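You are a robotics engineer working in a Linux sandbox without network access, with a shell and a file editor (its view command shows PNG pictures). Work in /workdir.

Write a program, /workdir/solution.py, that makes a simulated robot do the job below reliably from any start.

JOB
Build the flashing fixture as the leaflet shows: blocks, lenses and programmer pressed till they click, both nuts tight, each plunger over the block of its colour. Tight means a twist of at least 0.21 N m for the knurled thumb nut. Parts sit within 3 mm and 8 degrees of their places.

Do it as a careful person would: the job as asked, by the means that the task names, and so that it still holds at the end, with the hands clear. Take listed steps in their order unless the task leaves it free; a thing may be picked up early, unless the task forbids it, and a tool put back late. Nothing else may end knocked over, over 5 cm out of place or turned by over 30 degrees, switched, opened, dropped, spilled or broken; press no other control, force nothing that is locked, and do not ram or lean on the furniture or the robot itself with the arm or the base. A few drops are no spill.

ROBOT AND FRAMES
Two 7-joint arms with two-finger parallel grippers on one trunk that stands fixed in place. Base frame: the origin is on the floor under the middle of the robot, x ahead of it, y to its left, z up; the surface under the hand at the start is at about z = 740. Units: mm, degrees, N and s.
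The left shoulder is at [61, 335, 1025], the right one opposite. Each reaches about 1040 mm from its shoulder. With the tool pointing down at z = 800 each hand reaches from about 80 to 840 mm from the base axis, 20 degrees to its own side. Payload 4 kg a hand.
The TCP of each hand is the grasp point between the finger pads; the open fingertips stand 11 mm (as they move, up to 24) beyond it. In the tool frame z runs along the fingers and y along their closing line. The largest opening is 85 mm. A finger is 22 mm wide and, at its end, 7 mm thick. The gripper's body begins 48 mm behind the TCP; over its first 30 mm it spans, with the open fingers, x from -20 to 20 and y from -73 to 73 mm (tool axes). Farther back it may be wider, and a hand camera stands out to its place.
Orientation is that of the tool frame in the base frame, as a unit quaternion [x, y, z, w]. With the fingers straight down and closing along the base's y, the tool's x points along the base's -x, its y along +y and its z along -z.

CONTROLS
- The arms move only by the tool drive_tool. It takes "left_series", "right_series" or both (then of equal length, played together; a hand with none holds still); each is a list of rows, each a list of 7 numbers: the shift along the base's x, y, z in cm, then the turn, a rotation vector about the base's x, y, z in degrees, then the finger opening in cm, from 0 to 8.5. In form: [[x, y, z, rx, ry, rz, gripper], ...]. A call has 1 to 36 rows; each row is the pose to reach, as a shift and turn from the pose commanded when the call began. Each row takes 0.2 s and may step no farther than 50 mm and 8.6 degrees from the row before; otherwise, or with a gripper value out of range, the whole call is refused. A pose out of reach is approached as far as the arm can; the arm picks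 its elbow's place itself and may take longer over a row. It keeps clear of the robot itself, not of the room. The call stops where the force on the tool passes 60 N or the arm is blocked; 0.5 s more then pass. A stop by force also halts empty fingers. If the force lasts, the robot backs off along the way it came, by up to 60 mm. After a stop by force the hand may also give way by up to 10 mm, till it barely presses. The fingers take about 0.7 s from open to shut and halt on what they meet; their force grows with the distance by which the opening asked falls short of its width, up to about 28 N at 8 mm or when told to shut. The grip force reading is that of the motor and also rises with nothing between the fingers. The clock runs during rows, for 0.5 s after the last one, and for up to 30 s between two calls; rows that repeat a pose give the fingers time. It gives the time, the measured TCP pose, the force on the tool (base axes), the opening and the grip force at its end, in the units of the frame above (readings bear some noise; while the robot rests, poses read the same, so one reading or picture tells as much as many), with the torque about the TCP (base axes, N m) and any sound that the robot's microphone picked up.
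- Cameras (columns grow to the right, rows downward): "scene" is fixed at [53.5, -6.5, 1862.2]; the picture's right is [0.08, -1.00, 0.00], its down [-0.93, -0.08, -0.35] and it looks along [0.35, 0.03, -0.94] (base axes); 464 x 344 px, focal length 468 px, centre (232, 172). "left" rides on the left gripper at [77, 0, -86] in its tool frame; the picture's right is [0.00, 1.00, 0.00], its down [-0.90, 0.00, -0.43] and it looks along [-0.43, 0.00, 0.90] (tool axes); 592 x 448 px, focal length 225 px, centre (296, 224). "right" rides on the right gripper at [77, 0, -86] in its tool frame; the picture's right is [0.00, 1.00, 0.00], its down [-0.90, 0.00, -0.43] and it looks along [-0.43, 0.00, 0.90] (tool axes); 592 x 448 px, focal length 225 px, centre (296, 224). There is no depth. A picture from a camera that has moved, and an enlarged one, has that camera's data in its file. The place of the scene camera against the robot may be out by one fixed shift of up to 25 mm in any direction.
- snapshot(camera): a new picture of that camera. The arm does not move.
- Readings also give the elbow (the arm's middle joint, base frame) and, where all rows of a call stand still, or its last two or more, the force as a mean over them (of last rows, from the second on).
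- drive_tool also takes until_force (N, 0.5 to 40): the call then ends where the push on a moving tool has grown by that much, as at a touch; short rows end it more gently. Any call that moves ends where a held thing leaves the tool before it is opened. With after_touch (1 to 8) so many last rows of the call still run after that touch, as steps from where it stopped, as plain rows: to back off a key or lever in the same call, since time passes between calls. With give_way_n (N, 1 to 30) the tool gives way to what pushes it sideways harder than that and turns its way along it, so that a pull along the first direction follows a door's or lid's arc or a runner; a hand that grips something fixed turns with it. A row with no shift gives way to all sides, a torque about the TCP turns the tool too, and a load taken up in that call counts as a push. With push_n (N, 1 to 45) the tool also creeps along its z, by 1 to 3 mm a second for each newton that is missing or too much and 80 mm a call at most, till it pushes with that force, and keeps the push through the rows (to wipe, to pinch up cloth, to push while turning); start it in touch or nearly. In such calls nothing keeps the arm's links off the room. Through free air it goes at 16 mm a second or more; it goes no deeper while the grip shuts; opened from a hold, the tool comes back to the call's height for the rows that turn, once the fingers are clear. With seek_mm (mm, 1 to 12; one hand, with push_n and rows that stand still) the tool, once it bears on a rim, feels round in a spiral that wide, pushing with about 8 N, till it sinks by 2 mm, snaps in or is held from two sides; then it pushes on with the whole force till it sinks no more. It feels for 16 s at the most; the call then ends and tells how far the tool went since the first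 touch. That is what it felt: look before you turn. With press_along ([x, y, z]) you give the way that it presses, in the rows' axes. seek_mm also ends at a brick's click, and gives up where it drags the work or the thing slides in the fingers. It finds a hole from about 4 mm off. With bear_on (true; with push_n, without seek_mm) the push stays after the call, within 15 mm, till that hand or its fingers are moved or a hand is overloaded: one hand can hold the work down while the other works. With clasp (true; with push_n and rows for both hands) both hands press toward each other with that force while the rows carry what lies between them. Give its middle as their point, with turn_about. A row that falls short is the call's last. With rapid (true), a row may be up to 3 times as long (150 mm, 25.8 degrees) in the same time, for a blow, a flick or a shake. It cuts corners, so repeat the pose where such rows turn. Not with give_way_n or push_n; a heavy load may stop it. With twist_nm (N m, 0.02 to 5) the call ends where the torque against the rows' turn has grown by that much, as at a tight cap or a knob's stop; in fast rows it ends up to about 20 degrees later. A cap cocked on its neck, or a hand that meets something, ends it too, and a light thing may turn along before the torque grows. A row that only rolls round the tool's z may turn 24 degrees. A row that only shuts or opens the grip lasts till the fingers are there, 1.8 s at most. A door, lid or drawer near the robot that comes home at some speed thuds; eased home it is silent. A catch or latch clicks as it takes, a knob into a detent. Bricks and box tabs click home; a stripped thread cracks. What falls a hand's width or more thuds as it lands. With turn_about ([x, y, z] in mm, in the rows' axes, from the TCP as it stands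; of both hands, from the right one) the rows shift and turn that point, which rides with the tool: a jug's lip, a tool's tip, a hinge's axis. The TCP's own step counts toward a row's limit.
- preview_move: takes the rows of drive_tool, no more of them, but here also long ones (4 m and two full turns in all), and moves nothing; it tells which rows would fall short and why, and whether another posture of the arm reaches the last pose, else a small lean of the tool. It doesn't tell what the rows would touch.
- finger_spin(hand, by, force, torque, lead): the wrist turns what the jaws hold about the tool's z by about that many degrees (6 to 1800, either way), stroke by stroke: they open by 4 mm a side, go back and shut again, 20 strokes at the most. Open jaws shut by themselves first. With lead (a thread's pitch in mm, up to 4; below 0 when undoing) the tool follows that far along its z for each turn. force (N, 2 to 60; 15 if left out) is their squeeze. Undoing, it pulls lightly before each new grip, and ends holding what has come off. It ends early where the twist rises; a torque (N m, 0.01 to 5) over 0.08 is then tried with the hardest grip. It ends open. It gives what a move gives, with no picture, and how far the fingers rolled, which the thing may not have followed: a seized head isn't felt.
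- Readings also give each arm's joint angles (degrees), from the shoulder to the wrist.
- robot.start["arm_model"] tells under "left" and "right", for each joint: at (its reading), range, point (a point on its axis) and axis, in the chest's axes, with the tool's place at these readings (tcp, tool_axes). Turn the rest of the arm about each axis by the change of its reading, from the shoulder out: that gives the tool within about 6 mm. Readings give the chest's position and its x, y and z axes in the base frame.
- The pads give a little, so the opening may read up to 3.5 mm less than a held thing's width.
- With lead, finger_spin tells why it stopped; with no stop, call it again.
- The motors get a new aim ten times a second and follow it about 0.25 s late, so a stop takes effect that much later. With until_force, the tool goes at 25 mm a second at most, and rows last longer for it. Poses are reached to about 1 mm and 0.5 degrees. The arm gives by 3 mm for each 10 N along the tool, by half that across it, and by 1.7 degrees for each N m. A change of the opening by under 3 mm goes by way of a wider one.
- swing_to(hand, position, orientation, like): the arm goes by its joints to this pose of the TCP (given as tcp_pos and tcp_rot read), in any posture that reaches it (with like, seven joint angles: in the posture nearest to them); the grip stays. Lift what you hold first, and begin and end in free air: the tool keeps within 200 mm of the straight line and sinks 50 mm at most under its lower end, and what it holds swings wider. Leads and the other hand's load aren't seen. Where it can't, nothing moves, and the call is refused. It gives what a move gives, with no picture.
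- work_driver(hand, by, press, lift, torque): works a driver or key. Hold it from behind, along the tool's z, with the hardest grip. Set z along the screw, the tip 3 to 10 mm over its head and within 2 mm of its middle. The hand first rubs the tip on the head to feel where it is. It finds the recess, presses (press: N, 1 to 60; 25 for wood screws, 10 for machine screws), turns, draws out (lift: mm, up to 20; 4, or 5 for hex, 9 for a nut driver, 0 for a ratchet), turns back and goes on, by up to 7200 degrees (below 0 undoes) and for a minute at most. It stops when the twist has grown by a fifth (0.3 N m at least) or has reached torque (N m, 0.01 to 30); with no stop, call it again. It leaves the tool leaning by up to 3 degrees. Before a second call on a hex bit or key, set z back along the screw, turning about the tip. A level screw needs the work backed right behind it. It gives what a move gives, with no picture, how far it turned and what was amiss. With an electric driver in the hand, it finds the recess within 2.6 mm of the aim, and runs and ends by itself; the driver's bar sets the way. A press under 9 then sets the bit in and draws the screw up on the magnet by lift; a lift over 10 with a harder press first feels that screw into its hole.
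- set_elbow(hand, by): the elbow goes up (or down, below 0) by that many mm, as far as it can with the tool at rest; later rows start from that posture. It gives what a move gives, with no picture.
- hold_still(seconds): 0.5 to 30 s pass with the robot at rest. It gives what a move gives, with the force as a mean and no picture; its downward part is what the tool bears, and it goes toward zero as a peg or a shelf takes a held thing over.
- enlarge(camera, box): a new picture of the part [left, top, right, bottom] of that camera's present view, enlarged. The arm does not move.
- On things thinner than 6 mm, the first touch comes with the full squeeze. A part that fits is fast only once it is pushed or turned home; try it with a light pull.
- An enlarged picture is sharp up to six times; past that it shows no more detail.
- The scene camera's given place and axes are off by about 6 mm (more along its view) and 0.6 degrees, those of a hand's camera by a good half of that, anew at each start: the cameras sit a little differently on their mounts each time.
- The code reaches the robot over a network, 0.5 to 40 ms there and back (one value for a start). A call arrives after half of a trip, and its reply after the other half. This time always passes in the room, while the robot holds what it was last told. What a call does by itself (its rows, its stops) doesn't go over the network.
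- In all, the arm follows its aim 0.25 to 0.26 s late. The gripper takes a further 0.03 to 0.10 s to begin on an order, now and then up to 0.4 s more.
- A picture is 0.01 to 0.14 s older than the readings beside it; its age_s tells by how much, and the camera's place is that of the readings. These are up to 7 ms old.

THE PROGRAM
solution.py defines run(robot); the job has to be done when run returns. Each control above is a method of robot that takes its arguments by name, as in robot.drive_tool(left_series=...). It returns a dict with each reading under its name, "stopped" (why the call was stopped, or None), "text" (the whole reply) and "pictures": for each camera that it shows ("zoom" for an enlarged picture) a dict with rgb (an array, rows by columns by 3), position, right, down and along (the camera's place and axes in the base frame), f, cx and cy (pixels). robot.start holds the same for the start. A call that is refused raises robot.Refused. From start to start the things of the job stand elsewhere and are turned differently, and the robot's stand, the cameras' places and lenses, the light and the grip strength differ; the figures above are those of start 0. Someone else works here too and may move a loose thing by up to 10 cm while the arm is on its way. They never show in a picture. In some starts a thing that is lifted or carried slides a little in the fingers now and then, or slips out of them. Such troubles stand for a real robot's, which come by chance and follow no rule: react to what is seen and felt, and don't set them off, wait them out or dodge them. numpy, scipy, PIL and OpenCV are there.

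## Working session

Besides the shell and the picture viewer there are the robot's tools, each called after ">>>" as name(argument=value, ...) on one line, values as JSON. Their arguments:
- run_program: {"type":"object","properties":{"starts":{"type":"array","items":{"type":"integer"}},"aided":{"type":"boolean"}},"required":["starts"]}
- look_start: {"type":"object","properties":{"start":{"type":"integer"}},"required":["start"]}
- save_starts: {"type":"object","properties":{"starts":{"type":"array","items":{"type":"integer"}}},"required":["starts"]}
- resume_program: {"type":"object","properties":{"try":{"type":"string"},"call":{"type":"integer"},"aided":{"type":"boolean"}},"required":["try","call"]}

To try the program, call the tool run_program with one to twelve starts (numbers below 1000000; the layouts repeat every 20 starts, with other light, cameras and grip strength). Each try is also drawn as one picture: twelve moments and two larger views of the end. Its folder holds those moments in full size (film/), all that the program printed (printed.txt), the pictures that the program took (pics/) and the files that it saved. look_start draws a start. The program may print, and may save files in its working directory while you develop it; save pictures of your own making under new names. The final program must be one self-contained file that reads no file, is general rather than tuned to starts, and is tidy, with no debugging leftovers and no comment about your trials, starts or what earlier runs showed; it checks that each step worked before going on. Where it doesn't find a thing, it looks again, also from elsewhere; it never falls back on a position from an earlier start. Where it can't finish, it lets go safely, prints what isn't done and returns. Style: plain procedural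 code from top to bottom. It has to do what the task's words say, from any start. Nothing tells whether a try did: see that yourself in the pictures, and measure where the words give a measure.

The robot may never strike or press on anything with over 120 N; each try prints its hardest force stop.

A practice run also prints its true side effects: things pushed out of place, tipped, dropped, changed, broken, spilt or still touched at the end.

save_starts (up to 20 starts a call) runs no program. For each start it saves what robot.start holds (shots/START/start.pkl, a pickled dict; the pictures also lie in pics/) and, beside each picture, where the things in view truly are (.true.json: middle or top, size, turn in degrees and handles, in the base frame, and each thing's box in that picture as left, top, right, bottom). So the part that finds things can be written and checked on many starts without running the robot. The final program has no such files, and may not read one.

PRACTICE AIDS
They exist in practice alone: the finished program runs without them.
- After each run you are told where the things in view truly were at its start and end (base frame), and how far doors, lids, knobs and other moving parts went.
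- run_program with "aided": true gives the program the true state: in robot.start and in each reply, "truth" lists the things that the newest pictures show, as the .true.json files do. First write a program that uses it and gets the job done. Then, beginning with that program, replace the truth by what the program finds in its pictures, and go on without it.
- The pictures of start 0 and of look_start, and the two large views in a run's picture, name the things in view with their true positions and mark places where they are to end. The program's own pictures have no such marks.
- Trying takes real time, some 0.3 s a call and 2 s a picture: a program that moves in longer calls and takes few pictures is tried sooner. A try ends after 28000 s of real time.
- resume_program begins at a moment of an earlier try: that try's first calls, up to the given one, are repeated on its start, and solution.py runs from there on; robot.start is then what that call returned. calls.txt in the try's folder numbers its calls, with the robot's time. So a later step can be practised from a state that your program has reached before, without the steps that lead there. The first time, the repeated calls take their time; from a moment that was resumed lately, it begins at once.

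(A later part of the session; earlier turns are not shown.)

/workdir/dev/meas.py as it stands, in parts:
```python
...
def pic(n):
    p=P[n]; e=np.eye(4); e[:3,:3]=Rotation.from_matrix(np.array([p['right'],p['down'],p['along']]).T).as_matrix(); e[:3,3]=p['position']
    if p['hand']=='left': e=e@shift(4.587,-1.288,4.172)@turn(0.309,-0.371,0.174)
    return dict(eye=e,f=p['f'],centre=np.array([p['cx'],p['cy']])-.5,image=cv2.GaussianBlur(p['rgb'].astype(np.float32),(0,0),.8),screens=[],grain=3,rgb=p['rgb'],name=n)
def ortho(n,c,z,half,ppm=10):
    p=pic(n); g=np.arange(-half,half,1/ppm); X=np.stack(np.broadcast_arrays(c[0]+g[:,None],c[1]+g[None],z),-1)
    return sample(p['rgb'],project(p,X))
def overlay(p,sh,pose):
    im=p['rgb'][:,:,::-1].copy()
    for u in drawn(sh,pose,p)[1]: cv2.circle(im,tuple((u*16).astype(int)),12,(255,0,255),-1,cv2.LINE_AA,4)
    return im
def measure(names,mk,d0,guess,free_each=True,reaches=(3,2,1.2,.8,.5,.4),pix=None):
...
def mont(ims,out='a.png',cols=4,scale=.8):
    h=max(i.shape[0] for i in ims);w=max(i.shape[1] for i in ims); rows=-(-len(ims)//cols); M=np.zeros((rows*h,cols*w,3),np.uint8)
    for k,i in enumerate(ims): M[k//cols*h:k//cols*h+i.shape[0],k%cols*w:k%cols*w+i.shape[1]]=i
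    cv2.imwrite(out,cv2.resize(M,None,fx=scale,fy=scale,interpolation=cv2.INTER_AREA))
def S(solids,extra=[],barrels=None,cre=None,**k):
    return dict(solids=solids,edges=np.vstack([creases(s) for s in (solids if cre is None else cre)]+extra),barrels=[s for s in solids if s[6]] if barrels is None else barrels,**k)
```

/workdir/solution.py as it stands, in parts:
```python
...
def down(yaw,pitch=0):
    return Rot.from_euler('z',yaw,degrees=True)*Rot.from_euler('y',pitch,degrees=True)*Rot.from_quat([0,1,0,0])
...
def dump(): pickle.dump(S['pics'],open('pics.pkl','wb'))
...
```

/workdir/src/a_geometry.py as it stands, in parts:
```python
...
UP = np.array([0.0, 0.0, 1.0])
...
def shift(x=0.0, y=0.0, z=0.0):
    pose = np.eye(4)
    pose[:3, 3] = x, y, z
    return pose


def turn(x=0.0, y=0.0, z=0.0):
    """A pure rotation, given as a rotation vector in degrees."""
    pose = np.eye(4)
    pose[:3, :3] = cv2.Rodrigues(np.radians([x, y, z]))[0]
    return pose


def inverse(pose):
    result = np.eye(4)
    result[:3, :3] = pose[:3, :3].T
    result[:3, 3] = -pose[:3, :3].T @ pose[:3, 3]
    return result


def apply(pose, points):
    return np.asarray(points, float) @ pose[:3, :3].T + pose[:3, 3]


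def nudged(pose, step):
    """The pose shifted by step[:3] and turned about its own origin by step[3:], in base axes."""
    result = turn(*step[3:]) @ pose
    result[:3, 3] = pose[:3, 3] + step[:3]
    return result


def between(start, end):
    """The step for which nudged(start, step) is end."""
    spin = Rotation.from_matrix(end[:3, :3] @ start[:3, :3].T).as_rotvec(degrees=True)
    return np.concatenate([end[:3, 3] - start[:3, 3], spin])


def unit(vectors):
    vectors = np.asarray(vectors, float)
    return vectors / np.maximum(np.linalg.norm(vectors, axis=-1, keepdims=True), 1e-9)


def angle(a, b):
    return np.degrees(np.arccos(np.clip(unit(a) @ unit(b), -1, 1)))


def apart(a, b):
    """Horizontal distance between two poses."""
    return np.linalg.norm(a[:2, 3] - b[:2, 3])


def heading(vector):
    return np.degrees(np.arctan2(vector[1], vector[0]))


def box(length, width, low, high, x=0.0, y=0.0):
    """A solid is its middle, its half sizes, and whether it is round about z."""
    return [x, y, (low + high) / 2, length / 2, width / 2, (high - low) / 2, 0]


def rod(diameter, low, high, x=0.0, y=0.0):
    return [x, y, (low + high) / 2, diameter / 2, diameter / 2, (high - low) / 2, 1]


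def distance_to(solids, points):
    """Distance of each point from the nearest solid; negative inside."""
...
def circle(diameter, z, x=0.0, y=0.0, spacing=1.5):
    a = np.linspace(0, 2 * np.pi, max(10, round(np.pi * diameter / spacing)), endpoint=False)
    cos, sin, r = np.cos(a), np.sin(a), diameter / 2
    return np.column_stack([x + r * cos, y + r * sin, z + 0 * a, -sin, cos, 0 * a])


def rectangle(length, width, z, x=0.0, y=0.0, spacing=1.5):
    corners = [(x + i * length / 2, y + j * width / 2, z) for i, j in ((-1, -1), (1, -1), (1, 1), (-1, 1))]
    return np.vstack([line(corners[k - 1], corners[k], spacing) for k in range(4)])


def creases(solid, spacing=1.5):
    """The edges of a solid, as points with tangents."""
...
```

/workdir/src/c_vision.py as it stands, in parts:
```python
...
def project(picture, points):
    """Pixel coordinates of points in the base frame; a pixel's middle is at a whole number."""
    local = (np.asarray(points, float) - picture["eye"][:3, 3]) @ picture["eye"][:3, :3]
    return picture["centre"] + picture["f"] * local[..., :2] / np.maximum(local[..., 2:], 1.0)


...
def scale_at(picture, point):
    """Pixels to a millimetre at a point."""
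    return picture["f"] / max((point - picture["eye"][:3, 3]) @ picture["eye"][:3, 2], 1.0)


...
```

View /workdir/a.png

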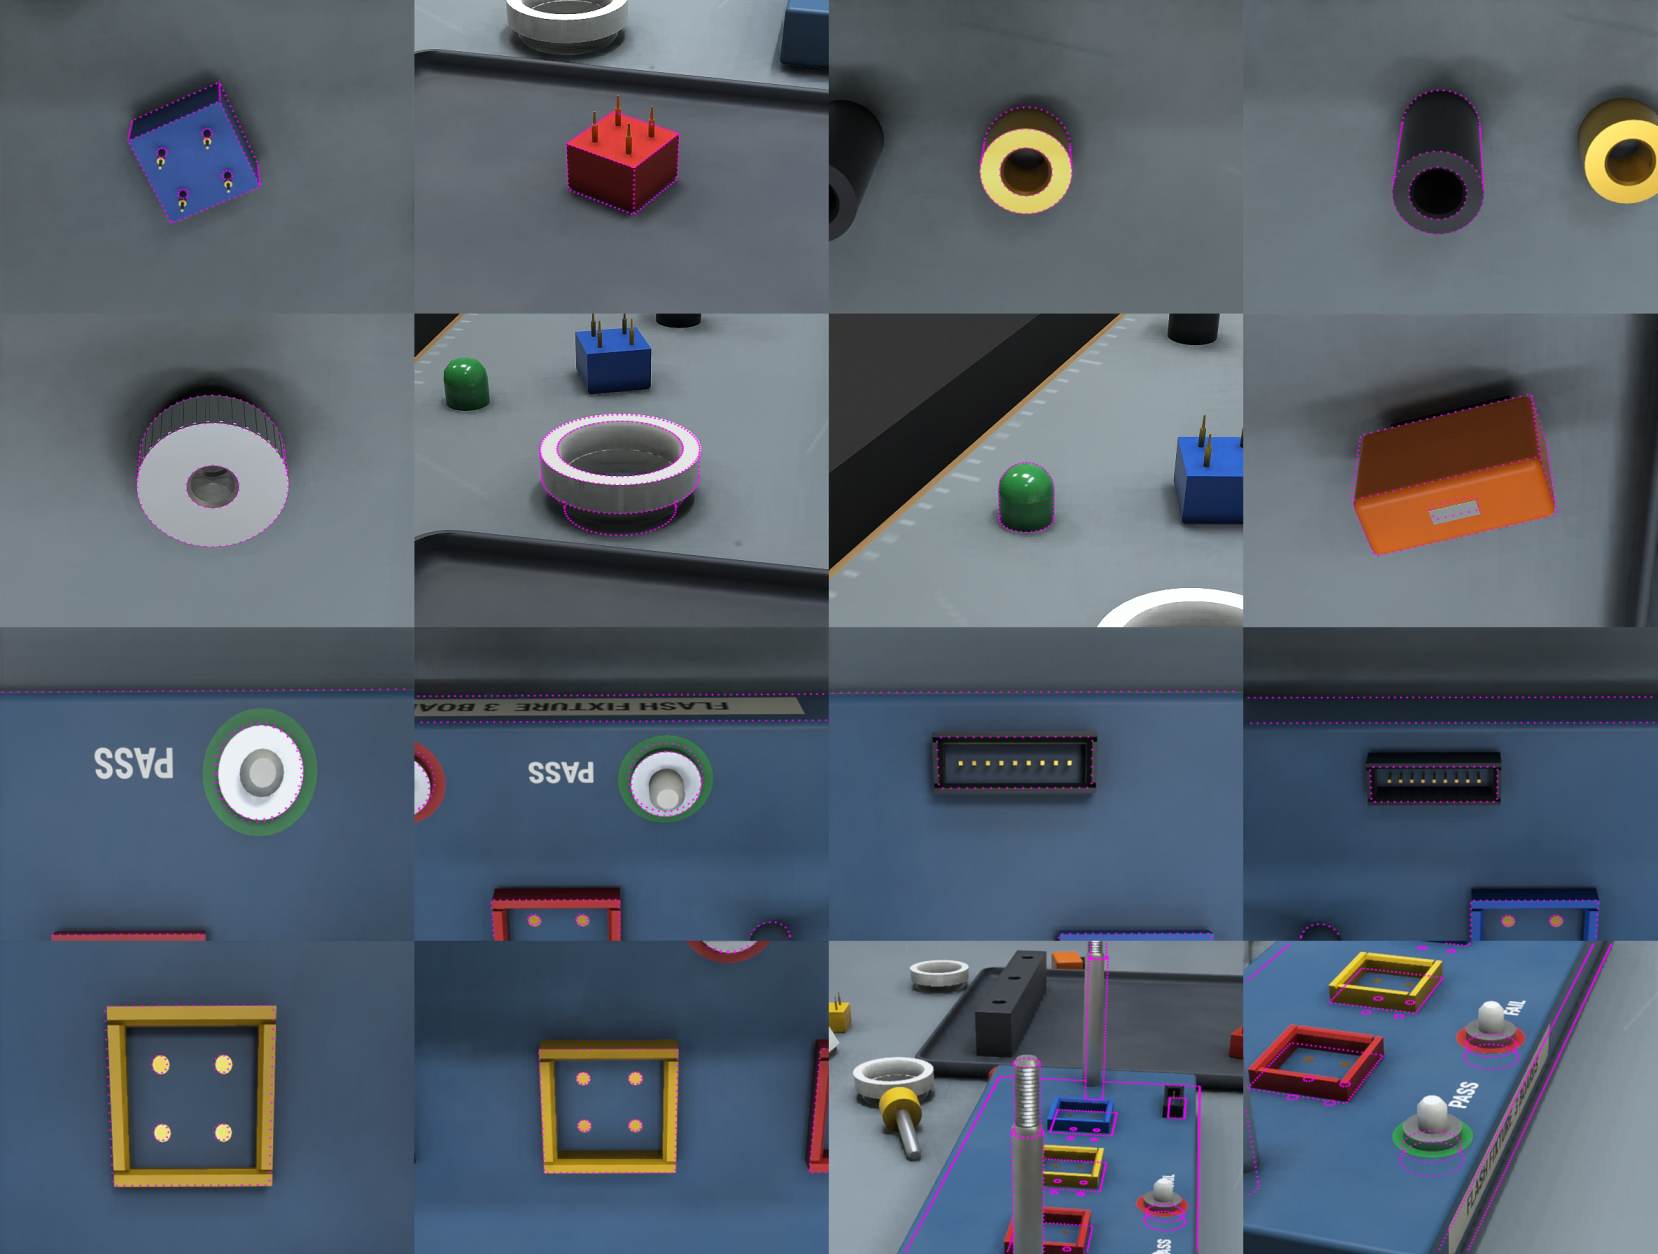

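```bash
cd /workdir; sed -i 's/shift(4.587,-1.288,4.172)/shift(4.587,0.43,0.56)/' dev/meas.py
cat > dev/m1.py <<'E'
exec(open('dev/meas.py').read())
ims=[]
measure(['blue_top','blue_obl'],lambda w,h,pp:S([box(w,w,0,h)],[circle(2.4,h,i*pp,j*pp) for i in(-1,1) for j in(-1,1)]),[24,15,6],shift(275,-7,740)@turn(z=114))[1:]
measure(['bush_top','bush_obl'],lambda D,h,d:S([rod(D,0,h)],[circle(d,h)]),[22,16,12.4],shift(292,112,740))[1:]
measure(['sleeve_top','sleeve_obl'],lambda D,h,d:S([rod(D,0,h)],[circle(d,h)]),[20,40,12.4],shift(289,66,740))[1:]
measure(['nut_top','nut_obl'],lambda D,h,d:S([rod(D,h,15)],[circle(d,15)]),[30,5,10],shift(270,-456,740))[1:]
ims+=measure(['ring_top','ring_obl','o_ring'],lambda D,d,h1,D1:S([rod(D,h1,16),rod(D1,0,h1)],[circle(d,16)]),[48,38,6,39],shift(297,-96,740))[2:]
measure(['green_top','green_obl','o_lens'],lambda D,h:S([rod(D,0,h)],[circle(D,0)],cre=[],dome=(D/2,h)),[16,10],shift(226,-34,740))[2:]
ims+=measure(['prog_top','prog_obl'],lambda L,W,h0,a,b,cl,cw:S([box(L,W,h0,30),box(cl,cw,0,h0)],[rectangle(a,b,30)]),[36,14,8,9,4,27,6.5],shift(474,-425,740)@turn(z=-74+180))[1:]
def base(h,post,sy,g,r,hx,hy,hl,hw,hh,so,sh,ring,col,ch,dot,pd,pt,ps,pg,ph):
    sol=[box(280,116,0,h)]+[rod(pd,h,ps,s*post) for s in(-1,1)]+[rod(pt,ps,114.5,s*post) for s in(-1,1)]
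    sol+=[rod(col,h,h+ch,x,sy) for x in(g,r)]+[rod(pg,h+ch,h+ph,x,sy) for x in(g,r)]+[box(hl,hw,h,h+hh,hx,hy)]
    ex=[circle(dot,h,c+i*6,j*6) for c in(-62,0,62) for i in(-1,1) for j in(-1,1)]
    ex+=[rectangle(so,so,h+sh,c) for c in(-62,0,62)]
    ex+=[circle(ring,h,x,sy) for x in(g,r)]
    return S(sol,ex)
ims+=measure(['cal_left_0','cal_left_1','cal_left_2','lensseat_top','lensseat_obl','hdr_top','hdr_obl','sock_top','sock_obl','o_postl','o_seat'],base,[24,115,-44,-88,-26,86,-46,31,10.5,8,30.6,6,22,16,3,3.2,10,8,94,8,12],shift(440.2,30.8,740)@turn(z=-90),False,(2,2,1.2,.8,.5,.4))[4:]
T=shift(349,-319,752)
for n,T in (('plung',shift(349,-319,752)@turn(z=-11)@turn(y=79)@shift(0,0,-26)),):
    p=pic('plung_top'); 
    o=ortho('plung_top',[349,-319],753,32,7)[:,:,::-1].copy(); ims.append(o)
o=ortho('sv_left_397_420',[405,352],765,150,1.49)[:,:,::-1].copy(); ims.append(o)
mont(ims,scale=.7)
def plate(L,W,post,d,D,pitch): return S([box(L,W,0,8)],[circle(d,8,s*post) for s in(-1,1)]+[circle(D,8,s*pitch) for s in(-1,0,1)])
measure(['sv_left_397_420','sv_left_647_420','sv_left_397_140'],plate,[260,54,115,12,41,62],shift(405,387,756))
def bar(L,W,post,d,D,pitch): return S([box(L,W,0,10)],[circle(d,10,s*post) for s in(-1,1)]+[circle(D,10,s*pitch) for s in(-1,0,1)])
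measure(['sv_left_397_420','sv_left_647_420','sv_left_397_140'],bar,[260,28,115,12,9,62],shift(405,317,756))
E
python3 dev/m1.py
```

```text
['blue_top', 'blue_obl'] {'w': 24.14, 'h': 14.48, 'pp': 5.97} [array([275.74,  -5.8 ]), array([276.04,  -6.29])] [0.87, 0.94]
['bush_top', 'bush_obl'] {'D': 22.04, 'h': 15.92, 'd': 12.44} [array([292.42, 113.96]), array([292.41, 113.96])] [1.0, 0.94]
['sleeve_top', 'sleeve_obl'] {'D': 19.89, 'h': 40.06, 'd': 12.49} [array([289.85,  67.67]), array([289.34,  67.2 ])] [0.85, 0.98]
['nut_top', 'nut_obl'] {'D': 29.75, 'h': 5.15, 'd': 10.27} [array([ 269.2 , -455.33]), array([ 268.37, -455.25])] [1.0, 0.99]
['ring_top', 'ring_obl', 'o_ring'] {'D': 47.9, 'd': 37.6, 'h1': 6.94, 'D1': 38.19} [array([297.05, -94.92]), array([296.78, -95.19])] [1.0, 1.0, 0.92]
['green_top', 'green_obl', 'o_lens'] {'D': 15.83, 'h': 8.51} [array([228.11, -36.41]), array([227.47, -36.69])] [0.97, 0.94, 0.98]
['prog_top', 'prog_obl'] {'L': 35.2, 'W': 13.64, 'h0': 7.25, 'a': 8.91, 'b': 3.31, 'cl': 25.51, 'cw': 4.14} [array([ 472.81, -424.82]), array([ 472.88, -424.4 ])] [0.94, 0.72]
['cal_left_0', 'cal_left_1', 'cal_left_2', 'lensseat_top', 'lensseat_obl', 'hdr_top', 'hdr_obl', 'sock_top', 'sock_obl', 'o_postl', 'o_seat'] {'h': 23.34, 'post': 115.15, 'sy': -43.98, 'g': -88.71, 'r': -25.79, 'hx': 85.63, 'hy': -46.39, 'hl': 30.3, 'hw': 9.33, 'hh': 7.19, 'so': 30.88, 'sh': 7.38, 'ring': 22.04, 'col': 16.02, 'ch': 4.21, 'dot': 3.18, 'pd': 10.45, 'pt': 7.23, 'ps': 95.62, 'pg': 7.78, 'ph': 12.9} [array([440.47,  31.12]), array([440.47,  31.12])] [0.61, 0.68, 0.58, 0.97, 0.58, 0.91, 0.68, 0.65, 0.73, 0.33, 0.5]
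['sv_left_397_420', 'sv_left_647_420', 'sv_left_397_140'] {'L': 259.22, 'W': 53.64, 'post': 114.76, 'd': 11.02, 'D': 40.52, 'pitch': 61.79} [array([404.09, 386.66]), array([404.39, 387.3 ])] [1.0, 1.0, 0.83]
['sv_left_397_420', 'sv_left_647_420', 'sv_left_397_140'] {'L': 260.12, 'W': 26.78, 'post': 114.83, 'd': 9.99, 'D': 7.59, 'pitch': 61.85} [array([403.95, 315.6 ]), array([403.83, 316.08])] [0.71, 0.71, 0.46]
```

View /workdir/a.png

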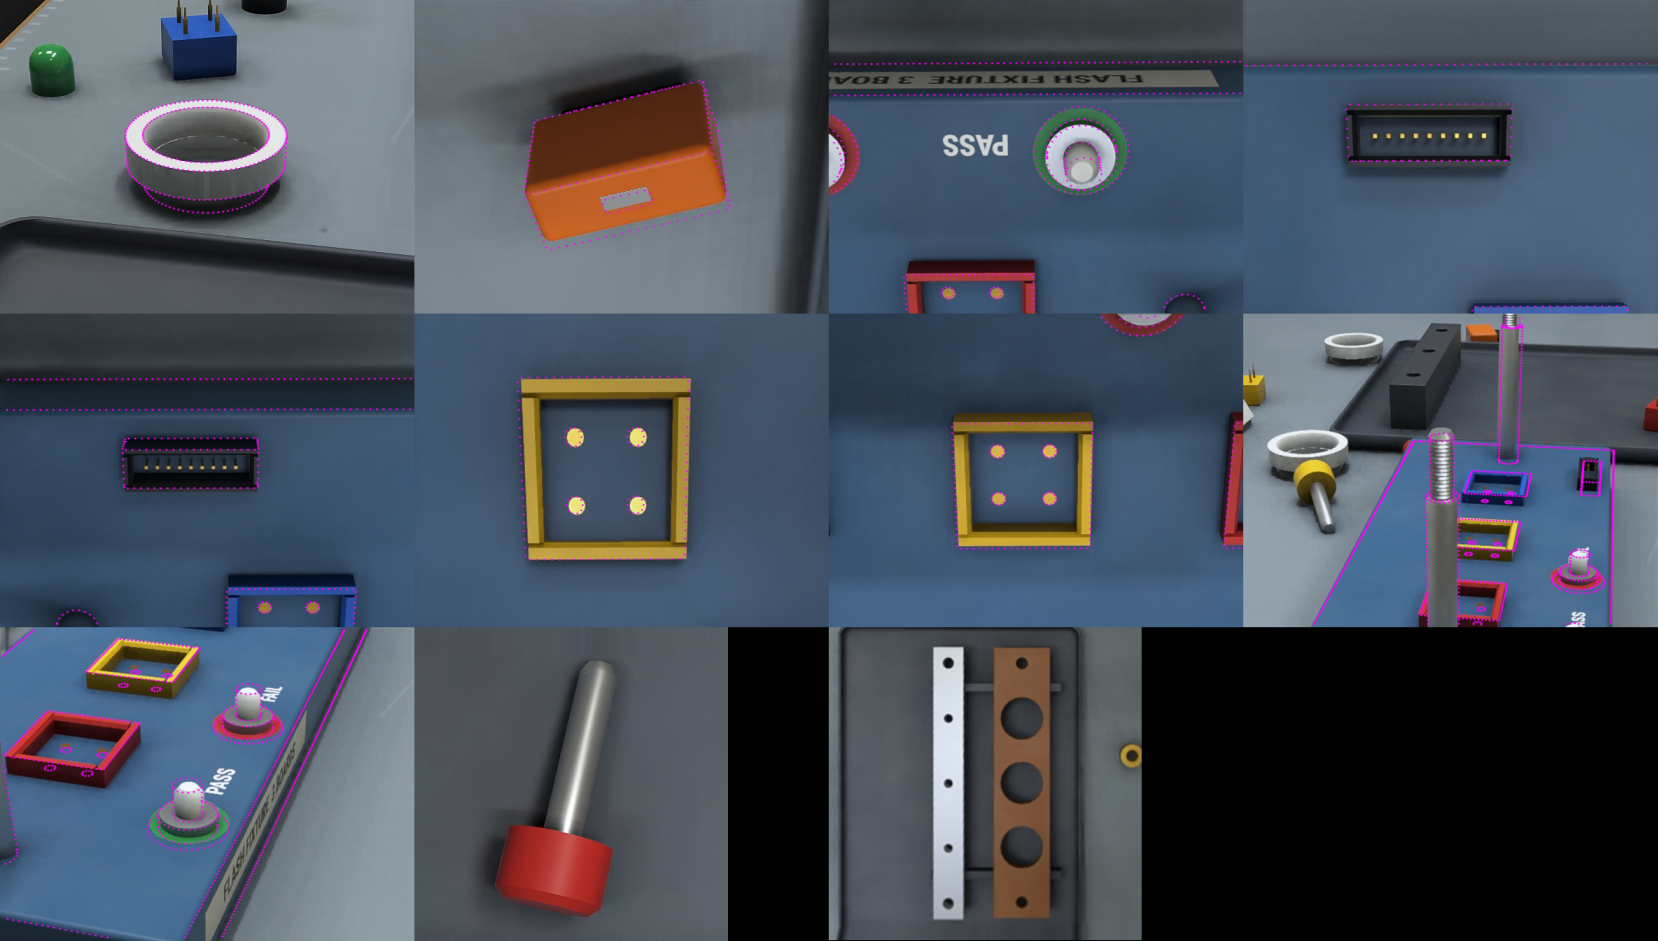

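```bash
cd /workdir
cat > src/b_shapes.py <<'E'


# ---------------------------------------------------------------- the things of the job

TABLE = 740.0
TRAY_FLOOR = 4.0
DECK = 24.0
POSTS = (-115.0, 115.0)
SOCKETS = {"red": -62.0, "yellow": 0.0, "blue": 62.0}
LAMPS = {"green": (-88.5, -44.0), "red": (-26.0, -44.0)}
HEADER = (86.0, -46.0)


def shape(name, solids, marks=(), sharp=None, spacing=1.5, **more):
    """A thing's solids, its visible edges (those of the sharp solids, and marks) and its skin."""
    sharp = solids if sharp is None else sharp
    size = max(max(solid[3:6]) for solid in solids)
    return dict(name=name, solids=solids, barrels=[solid for solid in sharp if solid[6]],
                edges=np.vstack([creases(solid, spacing) for solid in sharp] + list(marks)),
                skin=np.vstack([skin(s, 4 if max(s[3:5]) < 30 else 6 if size < 145 else 9) for s in solids]), **more)


def base_shape():
    slab = [box(280, 116, 0, DECK)]
    posts = [rod(10, DECK, 96, x) for x in POSTS]
    threads = [rod(8, 96, 116, x) for x in POSTS]
    walls = [box(30.6 if j else 3, 3 if j else 30.6, DECK, DECK + 7, x + 13.8 * i, 13.8 * j)
             for x in SOCKETS.values() for i, j in ((-1, 0), (1, 0), (0, -1), (0, 1))]
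    collars = [rod(16, DECK, DECK + 3, *lamp) for lamp in LAMPS.values()]
    pegs = [rod(8, DECK + 3, DECK + 13, *lamp) for lamp in LAMPS.values()]
    header = [box(30.6, 10.6, DECK, DECK + 7, *HEADER)]
    marks = [circle(3.2, DECK, x + i, j, 0.8) for x in SOCKETS.values() for i in (-6, 6) for j in (-6, 6)]
    marks += [rectangle(30.6, 30.6, DECK + 7, x) for x in SOCKETS.values()]
    marks += [circle(22, DECK, *lamp) for lamp in LAMPS.values()]
    marks += [circle(16, DECK + 3, *lamp) for lamp in LAMPS.values()]
    marks += [creases(header[0], 2.5), creases(slab[0], 6)]
    return shape("base", slab + posts + threads + walls + collars + pegs + header, marks, posts, 4)


def strip_shape(name, width, height, hole):
    holes = [circle(11, height, x) for x in POSTS] + [circle(hole, height, x) for x in SOCKETS.values()]
    return shape(name, [box(260, width, 0, height)], holes, spacing=4)


def block_shape():
    body = [box(24, 24, 0, 15)]
    return shape("block", body + [rod(2.2, 15, 25, i, j) for i in (-6, 6) for j in (-6, 6)], sharp=body)


def lens_shape():
    lens = shape("lens", [rod(16, 0, 9), rod(13, 9, 13.5), rod(7, 13.5, 16)], [circle(16, 0)], [], dome=(8.0, 9.0))
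    lens["barrels"] = lens["solids"][:1]
    return lens


SHAPES = {item["name"]: item for item in (
    base_shape(),
    block_shape(),
    lens_shape(),
    shape("programmer", [box(35.5, 13.6, 7.5, 29), box(26, 6, 0, 7.5)], [rectangle(9, 3.4, 29)]),
    shape("bush", [rod(22, 0, 16)], [circle(12.4, 0), circle(12.4, 16)]),
    strip_shape("plate", 54, 8, 40.8),
    shape("ring", [rod(48, 7, 16), rod(39, 0, 7)], [circle(37.7, 16), circle(33, 0)]),
    shape("sleeve", [rod(20, 0, 40)], [circle(12.4, 0), circle(12.4, 40)]),
    strip_shape("bar", 28, 10, 9),
    shape("nut", [rod(30, 5, 15), rod(16, 0, 5)], [circle(10.3, 0), circle(10.3, 15)]),
    shape("plunger", [rod(22, 0, 12), rod(8, -36, 0), rod(18, 12, 14), rod(5, -38, -36)]),
)}


def fingertip_reach(gap):
    """How far the fingertips stand beyond the TCP at this opening."""
    return np.interp(gap, (0, 15, 30, 45, 60, 72, 85), (23.8, 24.3, 23.6, 21.7, 18.8, 15.5, 10.9))


def finger_solids(gap):
    tip = fingertip_reach(gap)
    solids = [box(40, 146, -100, -48)]
    for side in (-1, 1):
        for length, inner, outer, low, high in ((22, 0, 7, -38, 0), (23, 7, 13.5, -38, -5.5),
                                                (30, 0, 21, -44, -31), (36, 0, 34, -56, -37), (38, 0, 44, -75, -56)):
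            outer = min(outer, 75 - gap / 2)
            solids.append(box(length, outer - inner, tip + low, tip + high, 0, side * (gap + inner + outer) / 2))
    return solids


WRIST_SOLIDS = [rod(92, -360, -85), box(38, 46, -130, -77, 78), box(28, 46, -130, -76, -45), box(60, 92, -185, -130, 55)]
E
cat > src/d_arm.py <<'E'


# ---------------------------------------------------------------- the arms

HANDS = ("left", "right")
DOWN = turn(y=180)
MOUNT = shift(76.5, 0, -85.8) @ turn(y=-25.5) @ turn(z=90)
UPPER_ARM, FOREARM, WRIST = 421.0, 314.5, 309.5

robot_state = {}
things = {}


def call(control, **arguments):
    reply = getattr(robot_state["robot"], control)(**arguments)
    if "left_tcp_pos" in reply:
        robot_state["reading"] = reply
    return reply


def reading(hand, name):
    return np.array(robot_state["reading"][f"{hand}_{name}"], float)


def measured(hand):
    pose = shift(*reading(hand, "tcp_pos"))
    pose[:3, :3] = Rotation.from_quat(reading(hand, "tcp_rot")).as_matrix()
    return pose


def connect(robot):
    robot_state.update(robot=robot, reading=robot.start)
    things.clear()
    for hand in HANDS:
        shoulder = np.add(robot.start["chest position"], robot.start["arm_model"][hand]["point"][0])
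        shoulder[2] = robot.start["chest position"][2] + robot.start["arm_model"][hand]["point"][1][2]
        robot_state[hand] = dict(aim=measured(hand), samples=1, gap=85.0, mount=MOUNT, calibrated=False,
                                 shoulder=shoulder, held=None, grip=None)


def aim(hand):
    """The pose that the hand was last told to take."""
    return robot_state[hand]["aim"]


def forget_aim(hand):
    robot_state[hand].update(aim=measured(hand), samples=1)


def rows_for(hand, poses, gap):
    steps = [between(aim(hand), pose) for pose in poses]
    return {f"{hand}_series": [[*map(float, step[:3] / 10), *map(float, step[3:]), float(gap) / 10] for step in steps]}


def drive(hand, poses, gap=None, **options):
    """Plays the poses as rows, in as many calls as it takes; ends early where a call is stopped."""
    arm = robot_state[hand]
    arm["gap"] = arm["gap"] if gap is None else float(np.clip(gap, 0, 85))
    poses = list(poses)
    while True:
        count = 1
        while count < min(36, len(poses)) and np.linalg.norm(between(arm["aim"], poses[count])[3:]) < 165:
            count += 1
        reply = call("drive_tool", **rows_for(hand, poses[:count], arm["gap"]), **options)
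        error = between(poses[count - 1], measured(hand))
        if reply["stopped"] or "push_n" in options or np.abs(error).max() > 5:
            forget_aim(hand)
            return reply
        if np.linalg.norm(reading(hand, "force")) > 3:
            arm["aim"] = poses[count - 1]
        else:
            arm["samples"] = min(arm["samples"] + 1, 6)
            arm["aim"] = nudged(poses[count - 1], error / arm["samples"])
        poses = poses[count:]
        if not poses:
            return reply


def straight(start, end, step=40.0):
    whole = between(start, end)
    count = int(np.ceil(max(np.linalg.norm(whole[:3]) / step, np.linalg.norm(whole[3:]) / 7.5, 0.5)))
    return [nudged(start, whole * k / count) for k in range(1, count + 1)]


def move(hand, goal, step=40.0, gap=None, **options):
    return drive(hand, straight(aim(hand), goal, step), gap, **options)


def set_gap(hand, gap):
    return drive(hand, [aim(hand)] * 2, gap)


def arrived(hand, goal):
    return np.abs(between(goal, measured(hand))).max() < 4


def strain(hand, pose):
    """How near the arm comes to a joint's end in this pose, elbow up: 0 is at ease, over 1 too near."""
    x_axis, y_axis, z_axis = pose[:3, :3].T
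    span = pose[:3, 3] - WRIST * z_axis - robot_state[hand]["shoulder"]
    length = np.linalg.norm(span)
    if not 255 < length < 733 or span[0] < 60:
        return 9.0
    elbow_axis = unit([-span[1], span[0], 0])
    along = (UPPER_ARM ** 2 - FOREARM ** 2 + length ** 2) / (2 * length)
    elbow = (along * span + np.sqrt(UPPER_ARM ** 2 - along ** 2) * np.cross(span, elbow_axis)) / length
    forearm = (span - elbow) / FOREARM
    wrist_axis = np.cross(forearm, z_axis)
    wrist_axis = unit(wrist_axis * np.sign(wrist_axis @ elbow_axis + 1e-9) + 0.03 * elbow_axis)
    roll = np.degrees(np.arctan2(wrist_axis @ x_axis, -wrist_axis @ y_axis))
    return max(0.0, (length - 620) / 108, (340 - length) / 75, (angle(forearm, z_axis) - 85) / 28,
               (abs(roll) - 100) / 62, (angle(wrist_axis, elbow_axis) - 45) / 33)


def bearing(hand, point):
    return heading(point - robot_state[hand]["shoulder"])


def lean_of(pose):
    """The rotation vector that takes a tool pointing down to this one's slant."""
    return unit(np.cross(-UP, pose[:3, 2])) * angle(-UP, pose[:3, 2])


def tool_pose(hand, point, roll=0.0, lean=(0.0, 0.0, 0.0)):
    """The tool at a point; with no roll, its camera is on the side away from the shoulder."""
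    slant = turn(*lean)
    wrist = point + WRIST * slant[:3, 2]
    return shift(*point) @ slant @ turn(z=bearing(hand, wrist) + roll + 180) @ DOWN


def roll_of(hand, pose):
    unrolled = tool_pose(hand, pose[:3, 3], 0, lean_of(pose))
    return -heading(unrolled[:3, :3].T @ pose[:3, 0])


def glide(hand, start, end):
    """Poses along a straight line, turning the way that keeps the wrist off its stop."""
    ends = [np.array([*pose[:3, 3], roll_of(hand, pose), *lean_of(pose)]) for pose in (start, end)]
    count = len(straight(start, end))
    while True:
        blends = np.linspace(ends[0], ends[1], count + 1)
        poses = [tool_pose(hand, b[:3], b[3], b[4:]) for b in blends]
        sharpest = max(np.linalg.norm(between(a, b)[3:]) for a, b in zip(poses, poses[1:]))
        if sharpest < 8:
            return poses[1:]
        count = max(count + 1, int(count * min(sharpest / 7.5, 3)))


def at_height(pose, z):
    return shift(z=z - pose[2, 3]) @ pose


def cloud(ignore=()):
    """Points on everything that is known to stand on the table."""
    clouds = [apply(thing["pose"], thing["shape"]["skin"]) for name, thing in things.items()
              if name not in ignore and thing["pose"] is not None]
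    return np.vstack(clouds + [np.zeros((0, 3))])


def clearance(solids, pose, points, enough=30.0):
    """The room between solids at a pose and the points or the table, as far as it matters."""
    solids = np.array(solids)
    slant = pose[2, :3]
    sideways = np.where(solids[:, 6], solids[:, 3] * np.hypot(*slant[:2]), solids[:, 3:5] @ np.abs(slant[:2]))
    room = min(enough, (pose[2, 3] + solids[:, :3] @ slant - sideways - solids[:, 5] * abs(slant[2])).min() - TABLE)
    local = apply(inverse(pose), points)
    low, high = solids[:, :3] - solids[:, 3:6] - enough, solids[:, :3] + solids[:, 3:6] + enough
    local = local[((local > low.min(0)) & (local < high.max(0))).all(1)]
    for solid, a, b in zip(solids, low, high):
        near = local[((local > a) & (local < b)).all(1)]
        if len(near):
            room = min(room, distance_to([solid], near).min())
    return room


def hand_room(hand, pose, points, gap=None, enough=30.0):
    """The room round a hand and what it holds."""
    arm = robot_state[hand]
    gap = reading(hand, "finger_gap") if gap is None else gap
    room = clearance(finger_solids(float(gap)) + WRIST_SOLIDS, pose, points, enough)
    if arm["held"]:
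        room = min(room, clearance(things[arm["held"]]["shape"]["solids"], pose @ arm["grip"], points, enough))
    return room


def reachable(hand, poses):
    """Asks the robot whether the hand can pass through the poses."""
    poses = poses[::-1][::max(1, -(-len(poses) // 36))][::-1]
    try:
        return "short" not in call("preview_move", **rows_for(hand, poses, robot_state[hand]["gap"]))["text"]
    except robot_state["robot"].Refused:
        return True


def route(hand, goal, floor=0.0):
    """The lowest free way to the goal: up, across and down. None if there is none."""
    start = aim(hand)
    points = cloud([robot_state[hand]["held"]])
    lowest = max(start[2, 3], goal[2, 3], floor)
    allowed = max(1.0, strain(hand, start), strain(hand, goal)) + 0.12
    needed = min(20.0, hand_room(hand, start, points) - 1, hand_room(hand, goal, points) - 1)
    heights = [lowest] + [z for z in TABLE + np.array([100, 140, 185, 230, 290, 350]) if z > lowest + 15]
    ways = [[at_height(start, z), at_height(goal, z)] for z in heights]
    for z in heights:
        middle = (start[:3, 3] + goal[:3, 3]) / 2
        for x in (400, 300):
            hub = tool_pose(hand, np.array([x, middle[1], z]), (roll_of(hand, start) + roll_of(hand, goal)) / 3)
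            ways.append([at_height(start, z), hub, at_height(goal, z)])
            ways.append([at_height(start, max(z - 80, start[2, 3])), hub, at_height(goal, max(z - 80, goal[2, 3]))])
    for corners in ways:
        poses, last = [], start
        for corner in corners + [goal]:
            if np.abs(between(last, corner)).max() > 0.01:
                poses += poses[-1:] + glide(hand, last, corner)
                last = corner
        if all(strain(hand, p) < allowed for p in poses) and all(hand_room(hand, p, points) > needed for p in poses):
            return poses or [goal]
    return None


def raise_elbow(hand):
    """Brings the elbow back up where it has swung aside."""
    shoulder = robot_state[hand]["shoulder"]
    span = unit(aim(hand)[:3, 3] - WRIST * aim(hand)[:3, 2] - shoulder)
    elbow = reading(hand, "elbow") - shoulder
    if angle(elbow - span * (elbow @ span), UP - span * span[2]) > 30:
        call("set_elbow", hand=hand, by=200)
        forget_aim(hand)


def park_pose(hand):
    shoulder = robot_state[hand]["shoulder"]
    return tool_pose(hand, shoulder + (230, 330 * np.sign(shoulder[1]), 30))


def travel(hand, goal, floor=0.0, gap=None):
    """Takes a hand to the goal through free air, the other hand out of its way. True if it got there."""
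    other = HANDS[hand == "left"]
    if apart(aim(other), park_pose(other)) > 30:
        drive(other, route(other, park_pose(other)) or straight(aim(other), aim(other)))
    for _ in range(3):
        poses = route(hand, goal, floor)
        if poses is None:
            return False
        if drive(hand, poses, gap)["stopped"]:
            return False
        if arrived(hand, goal):
            raise_elbow(hand)
            return True
        call("set_elbow", hand=hand, by=200)
        forget_aim(hand)
    return False


# ---------------------------------------------------------------- taking pictures

def bare_picture(hand, tool):
    return dict(hand=hand, tool=tool, eye=tool @ robot_state[hand]["mount"], f=224.7, centre=np.array([295.5, 223.5]))


def take_picture(hand, points, margin=0.0):
    """A picture from the hand's camera, enlarged to show these points and a margin in mm round them."""
    tool = measured(hand)
    view = bare_picture(hand, tool)
    full = np.array(robot_state["robot"].start["pictures"][hand]["rgb"].shape[1::-1], float)
    view.update(f=robot_state["robot"].start["pictures"][hand]["f"], centre=full / 2)
    pixels = np.clip(project(view, np.atleast_2d(points)), 0, full)
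    pad = margin * scale_at(view, np.atleast_2d(points).mean(0))
    size = full * np.clip(((np.ptp(pixels, axis=0) + 2 * pad) / full).max(), 1 / 6, 0.99)
    corner = np.clip((pixels.min(0) + pixels.max(0) - size) / 2, 0, full - size)
    zoom = call("enlarge", camera=hand, box=[*map(float, corner), *map(float, corner + size)])["pictures"]["zoom"]
    axes = Rotation.from_matrix(np.array([zoom["right"], zoom["down"], zoom["along"]]).T).as_matrix()
    tool[:3, :3] = axes @ MOUNT[:3, :3].T
    picture = dict(hand=hand, tool=tool, f=zoom["f"], centre=np.array([zoom["cx"], zoom["cy"]]) - 0.5,
                   rgb=np.ascontiguousarray(zoom["rgb"], np.uint8), gap=float(reading(hand, "finger_gap")))
    return develop(picture)


def develop(picture):
    """Adds what the fitting needs: the camera's pose, a smoothed image, its grain and the fingers' place."""
    image = cv2.GaussianBlur(picture["rgb"].astype(np.float32), (0, 0), 0.9)
    picture.update(eye=picture["tool"] @ robot_state[picture["hand"]]["mount"], image=image,
                   grain=2 * float(np.median(np.linalg.norm(image[:, 2:] - image[:, :-2], axis=2))),
                   screens=[("hand", finger_solids(picture["gap"]), picture["tool"])])
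    return picture


def settle():
    call("hold_still", seconds=0.5)


def view_pose(hand, target, distance, roll, lean):
    """The tool's pose that puts its camera at a distance from the target, looking along the tool's z."""
    pose = tool_pose(hand, target, roll, lean)
    for _ in range(3):
        point = target - pose[:3, :3] @ (MOUNT[:3, 3] + (0, 0, distance))
        pose = tool_pose(hand, point, roll, lean)
    return pose


def viewpoints(hand, target, distance, rolls=range(-120, 121, 30), near=None):
    """Poses for a look down at the target, each with its cost, cheapest first."""
    outward = turn(z=bearing(hand, target))[:3, 1]
    near = aim(hand) if near is None else near
    views = []
    for slant in (0, 10, 20, 30, 42, -12, -25):
        for roll in rolls:
            pose = view_pose(hand, target, distance, roll, -slant * outward)
            effort = strain(hand, pose)
            if effort < 0.9:
                views.append((abs(slant) / 10 + effort + abs(roll - roll_of(hand, near)) / 150, pose))
    return sorted(views, key=lambda view: view[0])


def look_down(hand, target, distance, half_size, **choice):
    """A picture of the table round the target, from as nearly overhead as the hand can get."""
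    points = cloud([robot_state[hand]["held"]])
    free = (pose for _, pose in viewpoints(hand, target, distance, **choice) if hand_room(hand, pose, points) > 22)
    for _, pose in zip(range(3), free):
        if travel(hand, pose):
            settle()
            corners = np.array([(i, j, 0) for i in (-1, 1) for j in (-1, 1)]) * (0.72 * half_size, half_size, 0)
            return take_picture(hand, target + corners @ pose[:3, :3].T)
    return None
E
cat > dev/hooks.py <<'E'


import pickle as _pickle, time as _time
np.set_printoptions(precision=2, suppress=True, linewidth=200)
_LOG = open('log.txt', 'w'); _T0 = _time.time(); _N = [0, 0]
def log(*a): print(*a, file=_LOG, flush=True)
_call = call
def call(control, **kw):
    t = _time.time()
    try: r = _call(control, **kw)
    except Exception as e:
        log('  !', control, repr(e)[:300]); raise
    _N[0] += 1
    h = kw.get('hand') or kw.get('camera') or ('left' if 'left_series' in kw else 'right')
    if control in ('enlarge', 'snapshot', 'hold_still'): return r
    extra = [f'{k}: {v}' for k, v in r.items() if not k.startswith(('left_', 'right_', 'left j', 'right j', 'chest')) and k not in ('clock', 'stopped', 'text', 'pictures', 'truth', 'arm_model')]
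    opts = {k: (len(v) if k.endswith('series') else v) for k, v in kw.items() if k != 'hand'}
    if h + '_tcp_pos' in r:
        log(f"  #{_N[0]} {r['clock']} [{_time.time()-_T0:.0f}] {control[:5]} {opts} {r[h+'_tcp_pos']} F{r[h+'_force']} g{r[h+'_finger_gap']}/{r[h+'_grip_force']} j{[round(a) for a in r[h+'_joint angles']]}", *[e[:260] for e in extra])
    else: log(f'  #{_N[0]}', control, opts, r['text'][:300].replace('\n', ' | '))
    return r
_take = take_picture
def take_picture(hand, *a, **k):
    p = _take(hand, *a, **k); _N[1] += 1; p['id'] = _N[1]
    q = {k: p[k] for k in ('hand', 'tool', 'f', 'centre', 'rgb', 'gap', 'id')}
    q['mount'] = robot_state[hand]['mount']; q['call'] = _N[0]
    q['things'] = {n: {k: v for k, v in t.items() if k != 'shape'} | {'kind': t['shape']['name']} for n, t in things.items()}
    q['held'] = robot_state[hand]['held']; q['grip'] = robot_state[hand]['grip']
    with open('pics.pkl', 'ab') as f: _pickle.dump(q, f)
    log(f'  pic {_N[1]} (call {_N[0]})')
    return p
E
cat > build.py <<'E'
import sys,glob,re
src=''.join(open(f).read() for f in sorted(glob.glob('src/*.py')))
if 'final' in sys.argv:
    src=''.join(l for l in src.splitlines(True) if not l.rstrip().endswith('#DEV'))
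else:
    src+=open('dev/hooks.py').read()
    for f in sys.argv[1:]: src+='\n'+open(f).read()
open('solution.py','w').write(src)
E
cat > dev/t_survey.py <<'E'
def run(robot):
    connect(robot)
    _pickle.dump(robot.start['truth'],open('truth.pkl','wb'))
    b=[t for t in robot.start['truth'] if 'base' in t['name']][0]
    for hand in HANDS:
        drive(hand,straight(aim(hand),at_height(aim(hand),1090)))
    log(call('preview_move',**rows_for('left',[shift(10,0,0)@aim('left')],85)))
    log(call('preview_move',**rows_for('left',[shift(10,0,0)@aim('left'),shift(600,0,0)@aim('left')],85)))
    for hand,s in (('left',1),('right',-1)):
        for x,y in ((360,450),(360,150),(620,150),(620,450),(860,450),(860,150)):
            p=look_down(hand,np.array([x,s*y,TABLE]),440,250,rolls=[-bearing(hand,np.array([x,s*y,0]))+k for k in (0,)])
            log('view',x,y,p is not None)
        B=np.array([*b['centre'][:2],TABLE+DECK])
        out=turn(z=bearing(hand,B))
        for roll,lean in ((0,(0,0,0)),(-100,(0,-25,0)),(100,(0,-25,0)),(60,(25,-10,0)),(-60,(-25,-10,0)),(0,(0,-35,0))):
            pose=view_pose(hand,B,270,roll,out[:3,:3]@lean)
            log('cal',roll,lean,strain(hand,pose))
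            if strain(hand,pose)<1 and travel(hand,pose):
                settle(); take_picture(hand,B,100)
E
python3 build.py dev/t_survey.py
```

```text
(no output)
```

>>> run_program(starts=[7], aided=true)

```text
start 7: the program ran to its end; ended at 130 s after 89 calls; force stops 0; side effects: none; picture: runs/009_start7/film.png
truly, at the start (base frame, mm): blue fixture base middle [640.0, 80.0, 798.0], turned -90.0 degrees; brown nest plate middle [605.0, 437.0, 760.0], turned 0.0 degrees; silver bridge bar middle [605.0, 367.0, 761.0], turned 0.0 degrees; short brass bush middle [497.0, 92.0, 748.0], turned -91.0 degrees; long black sleeve middle [420.0, 343.0, 760.0], turned -124.0 degrees; short brass bush middle [746.0, 220.0, 748.0], turned 54.0 degrees; long black sleeve middle [742.0, 312.0, 764.0], turned -164.0 degrees; white nest ring middle [663.0, -237.0, 752.0], turned 99.0 degrees; red plunger middle [443.0, -312.0, 757.0], turned 84.0 degrees; white nest ring middle [888.0, -292.0, 748.0], turned -25.0 degrees; yellow plunger middle [581.0, -101.0, 758.0], turned -175.0 degrees; white nest ring middle [547.0, -278.0, 752.0], turned 68.0 degrees; blue plunger middle [538.0, 26.0, 748.0], turned 127.0 degrees; knurled thumb nut middle [480.0, -138.0, 751.0], turned 95.0 degrees; knurled thumb nut middle [434.0, -214.0, 747.0], turned 116.0 degrees; red probe block middle [824.0, -244.0, 752.0], turned 163.0 degrees
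truly, at the end (base frame, mm): blue fixture base middle [640.0, 80.0, 798.0], turned -90.0 degrees; brown nest plate middle [605.0, 437.0, 760.0], turned 0.0 degrees; silver bridge bar middle [605.0, 367.0, 761.0], turned 0.0 degrees; short brass bush middle [497.0, 92.0, 748.0], turned -91.0 degrees; long black sleeve middle [420.0, 343.0, 760.0], turned -124.0 degrees; short brass bush middle [746.0, 220.0, 748.0], turned 54.0 degrees; long black sleeve middle [742.0, 312.0, 764.0], turned -164.0 degrees; white nest ring middle [663.0, -237.0, 752.0], turned 99.0 degrees; white nest ring middle [888.0, -292.0, 748.0], turned -25.0 degrees; yellow plunger middle [581.0, -101.0, 758.0], turned -175.0 degrees; white nest ring middle [547.0, -278.0, 752.0], turned 68.0 degrees; blue plunger middle [538.0, 26.0, 748.0], turned 127.0 degrees; knurled thumb nut middle [480.0, -138.0, 751.0], turned 95.0 degrees; red probe block middle [824.0, -244.0, 752.0], turned 163.0 degrees; yellow probe block middle [434.0, 68.0, 752.0], turned 42.0 degrees; blue probe block middle [503.0, -44.0, 752.0], turned 99.0 degrees
```

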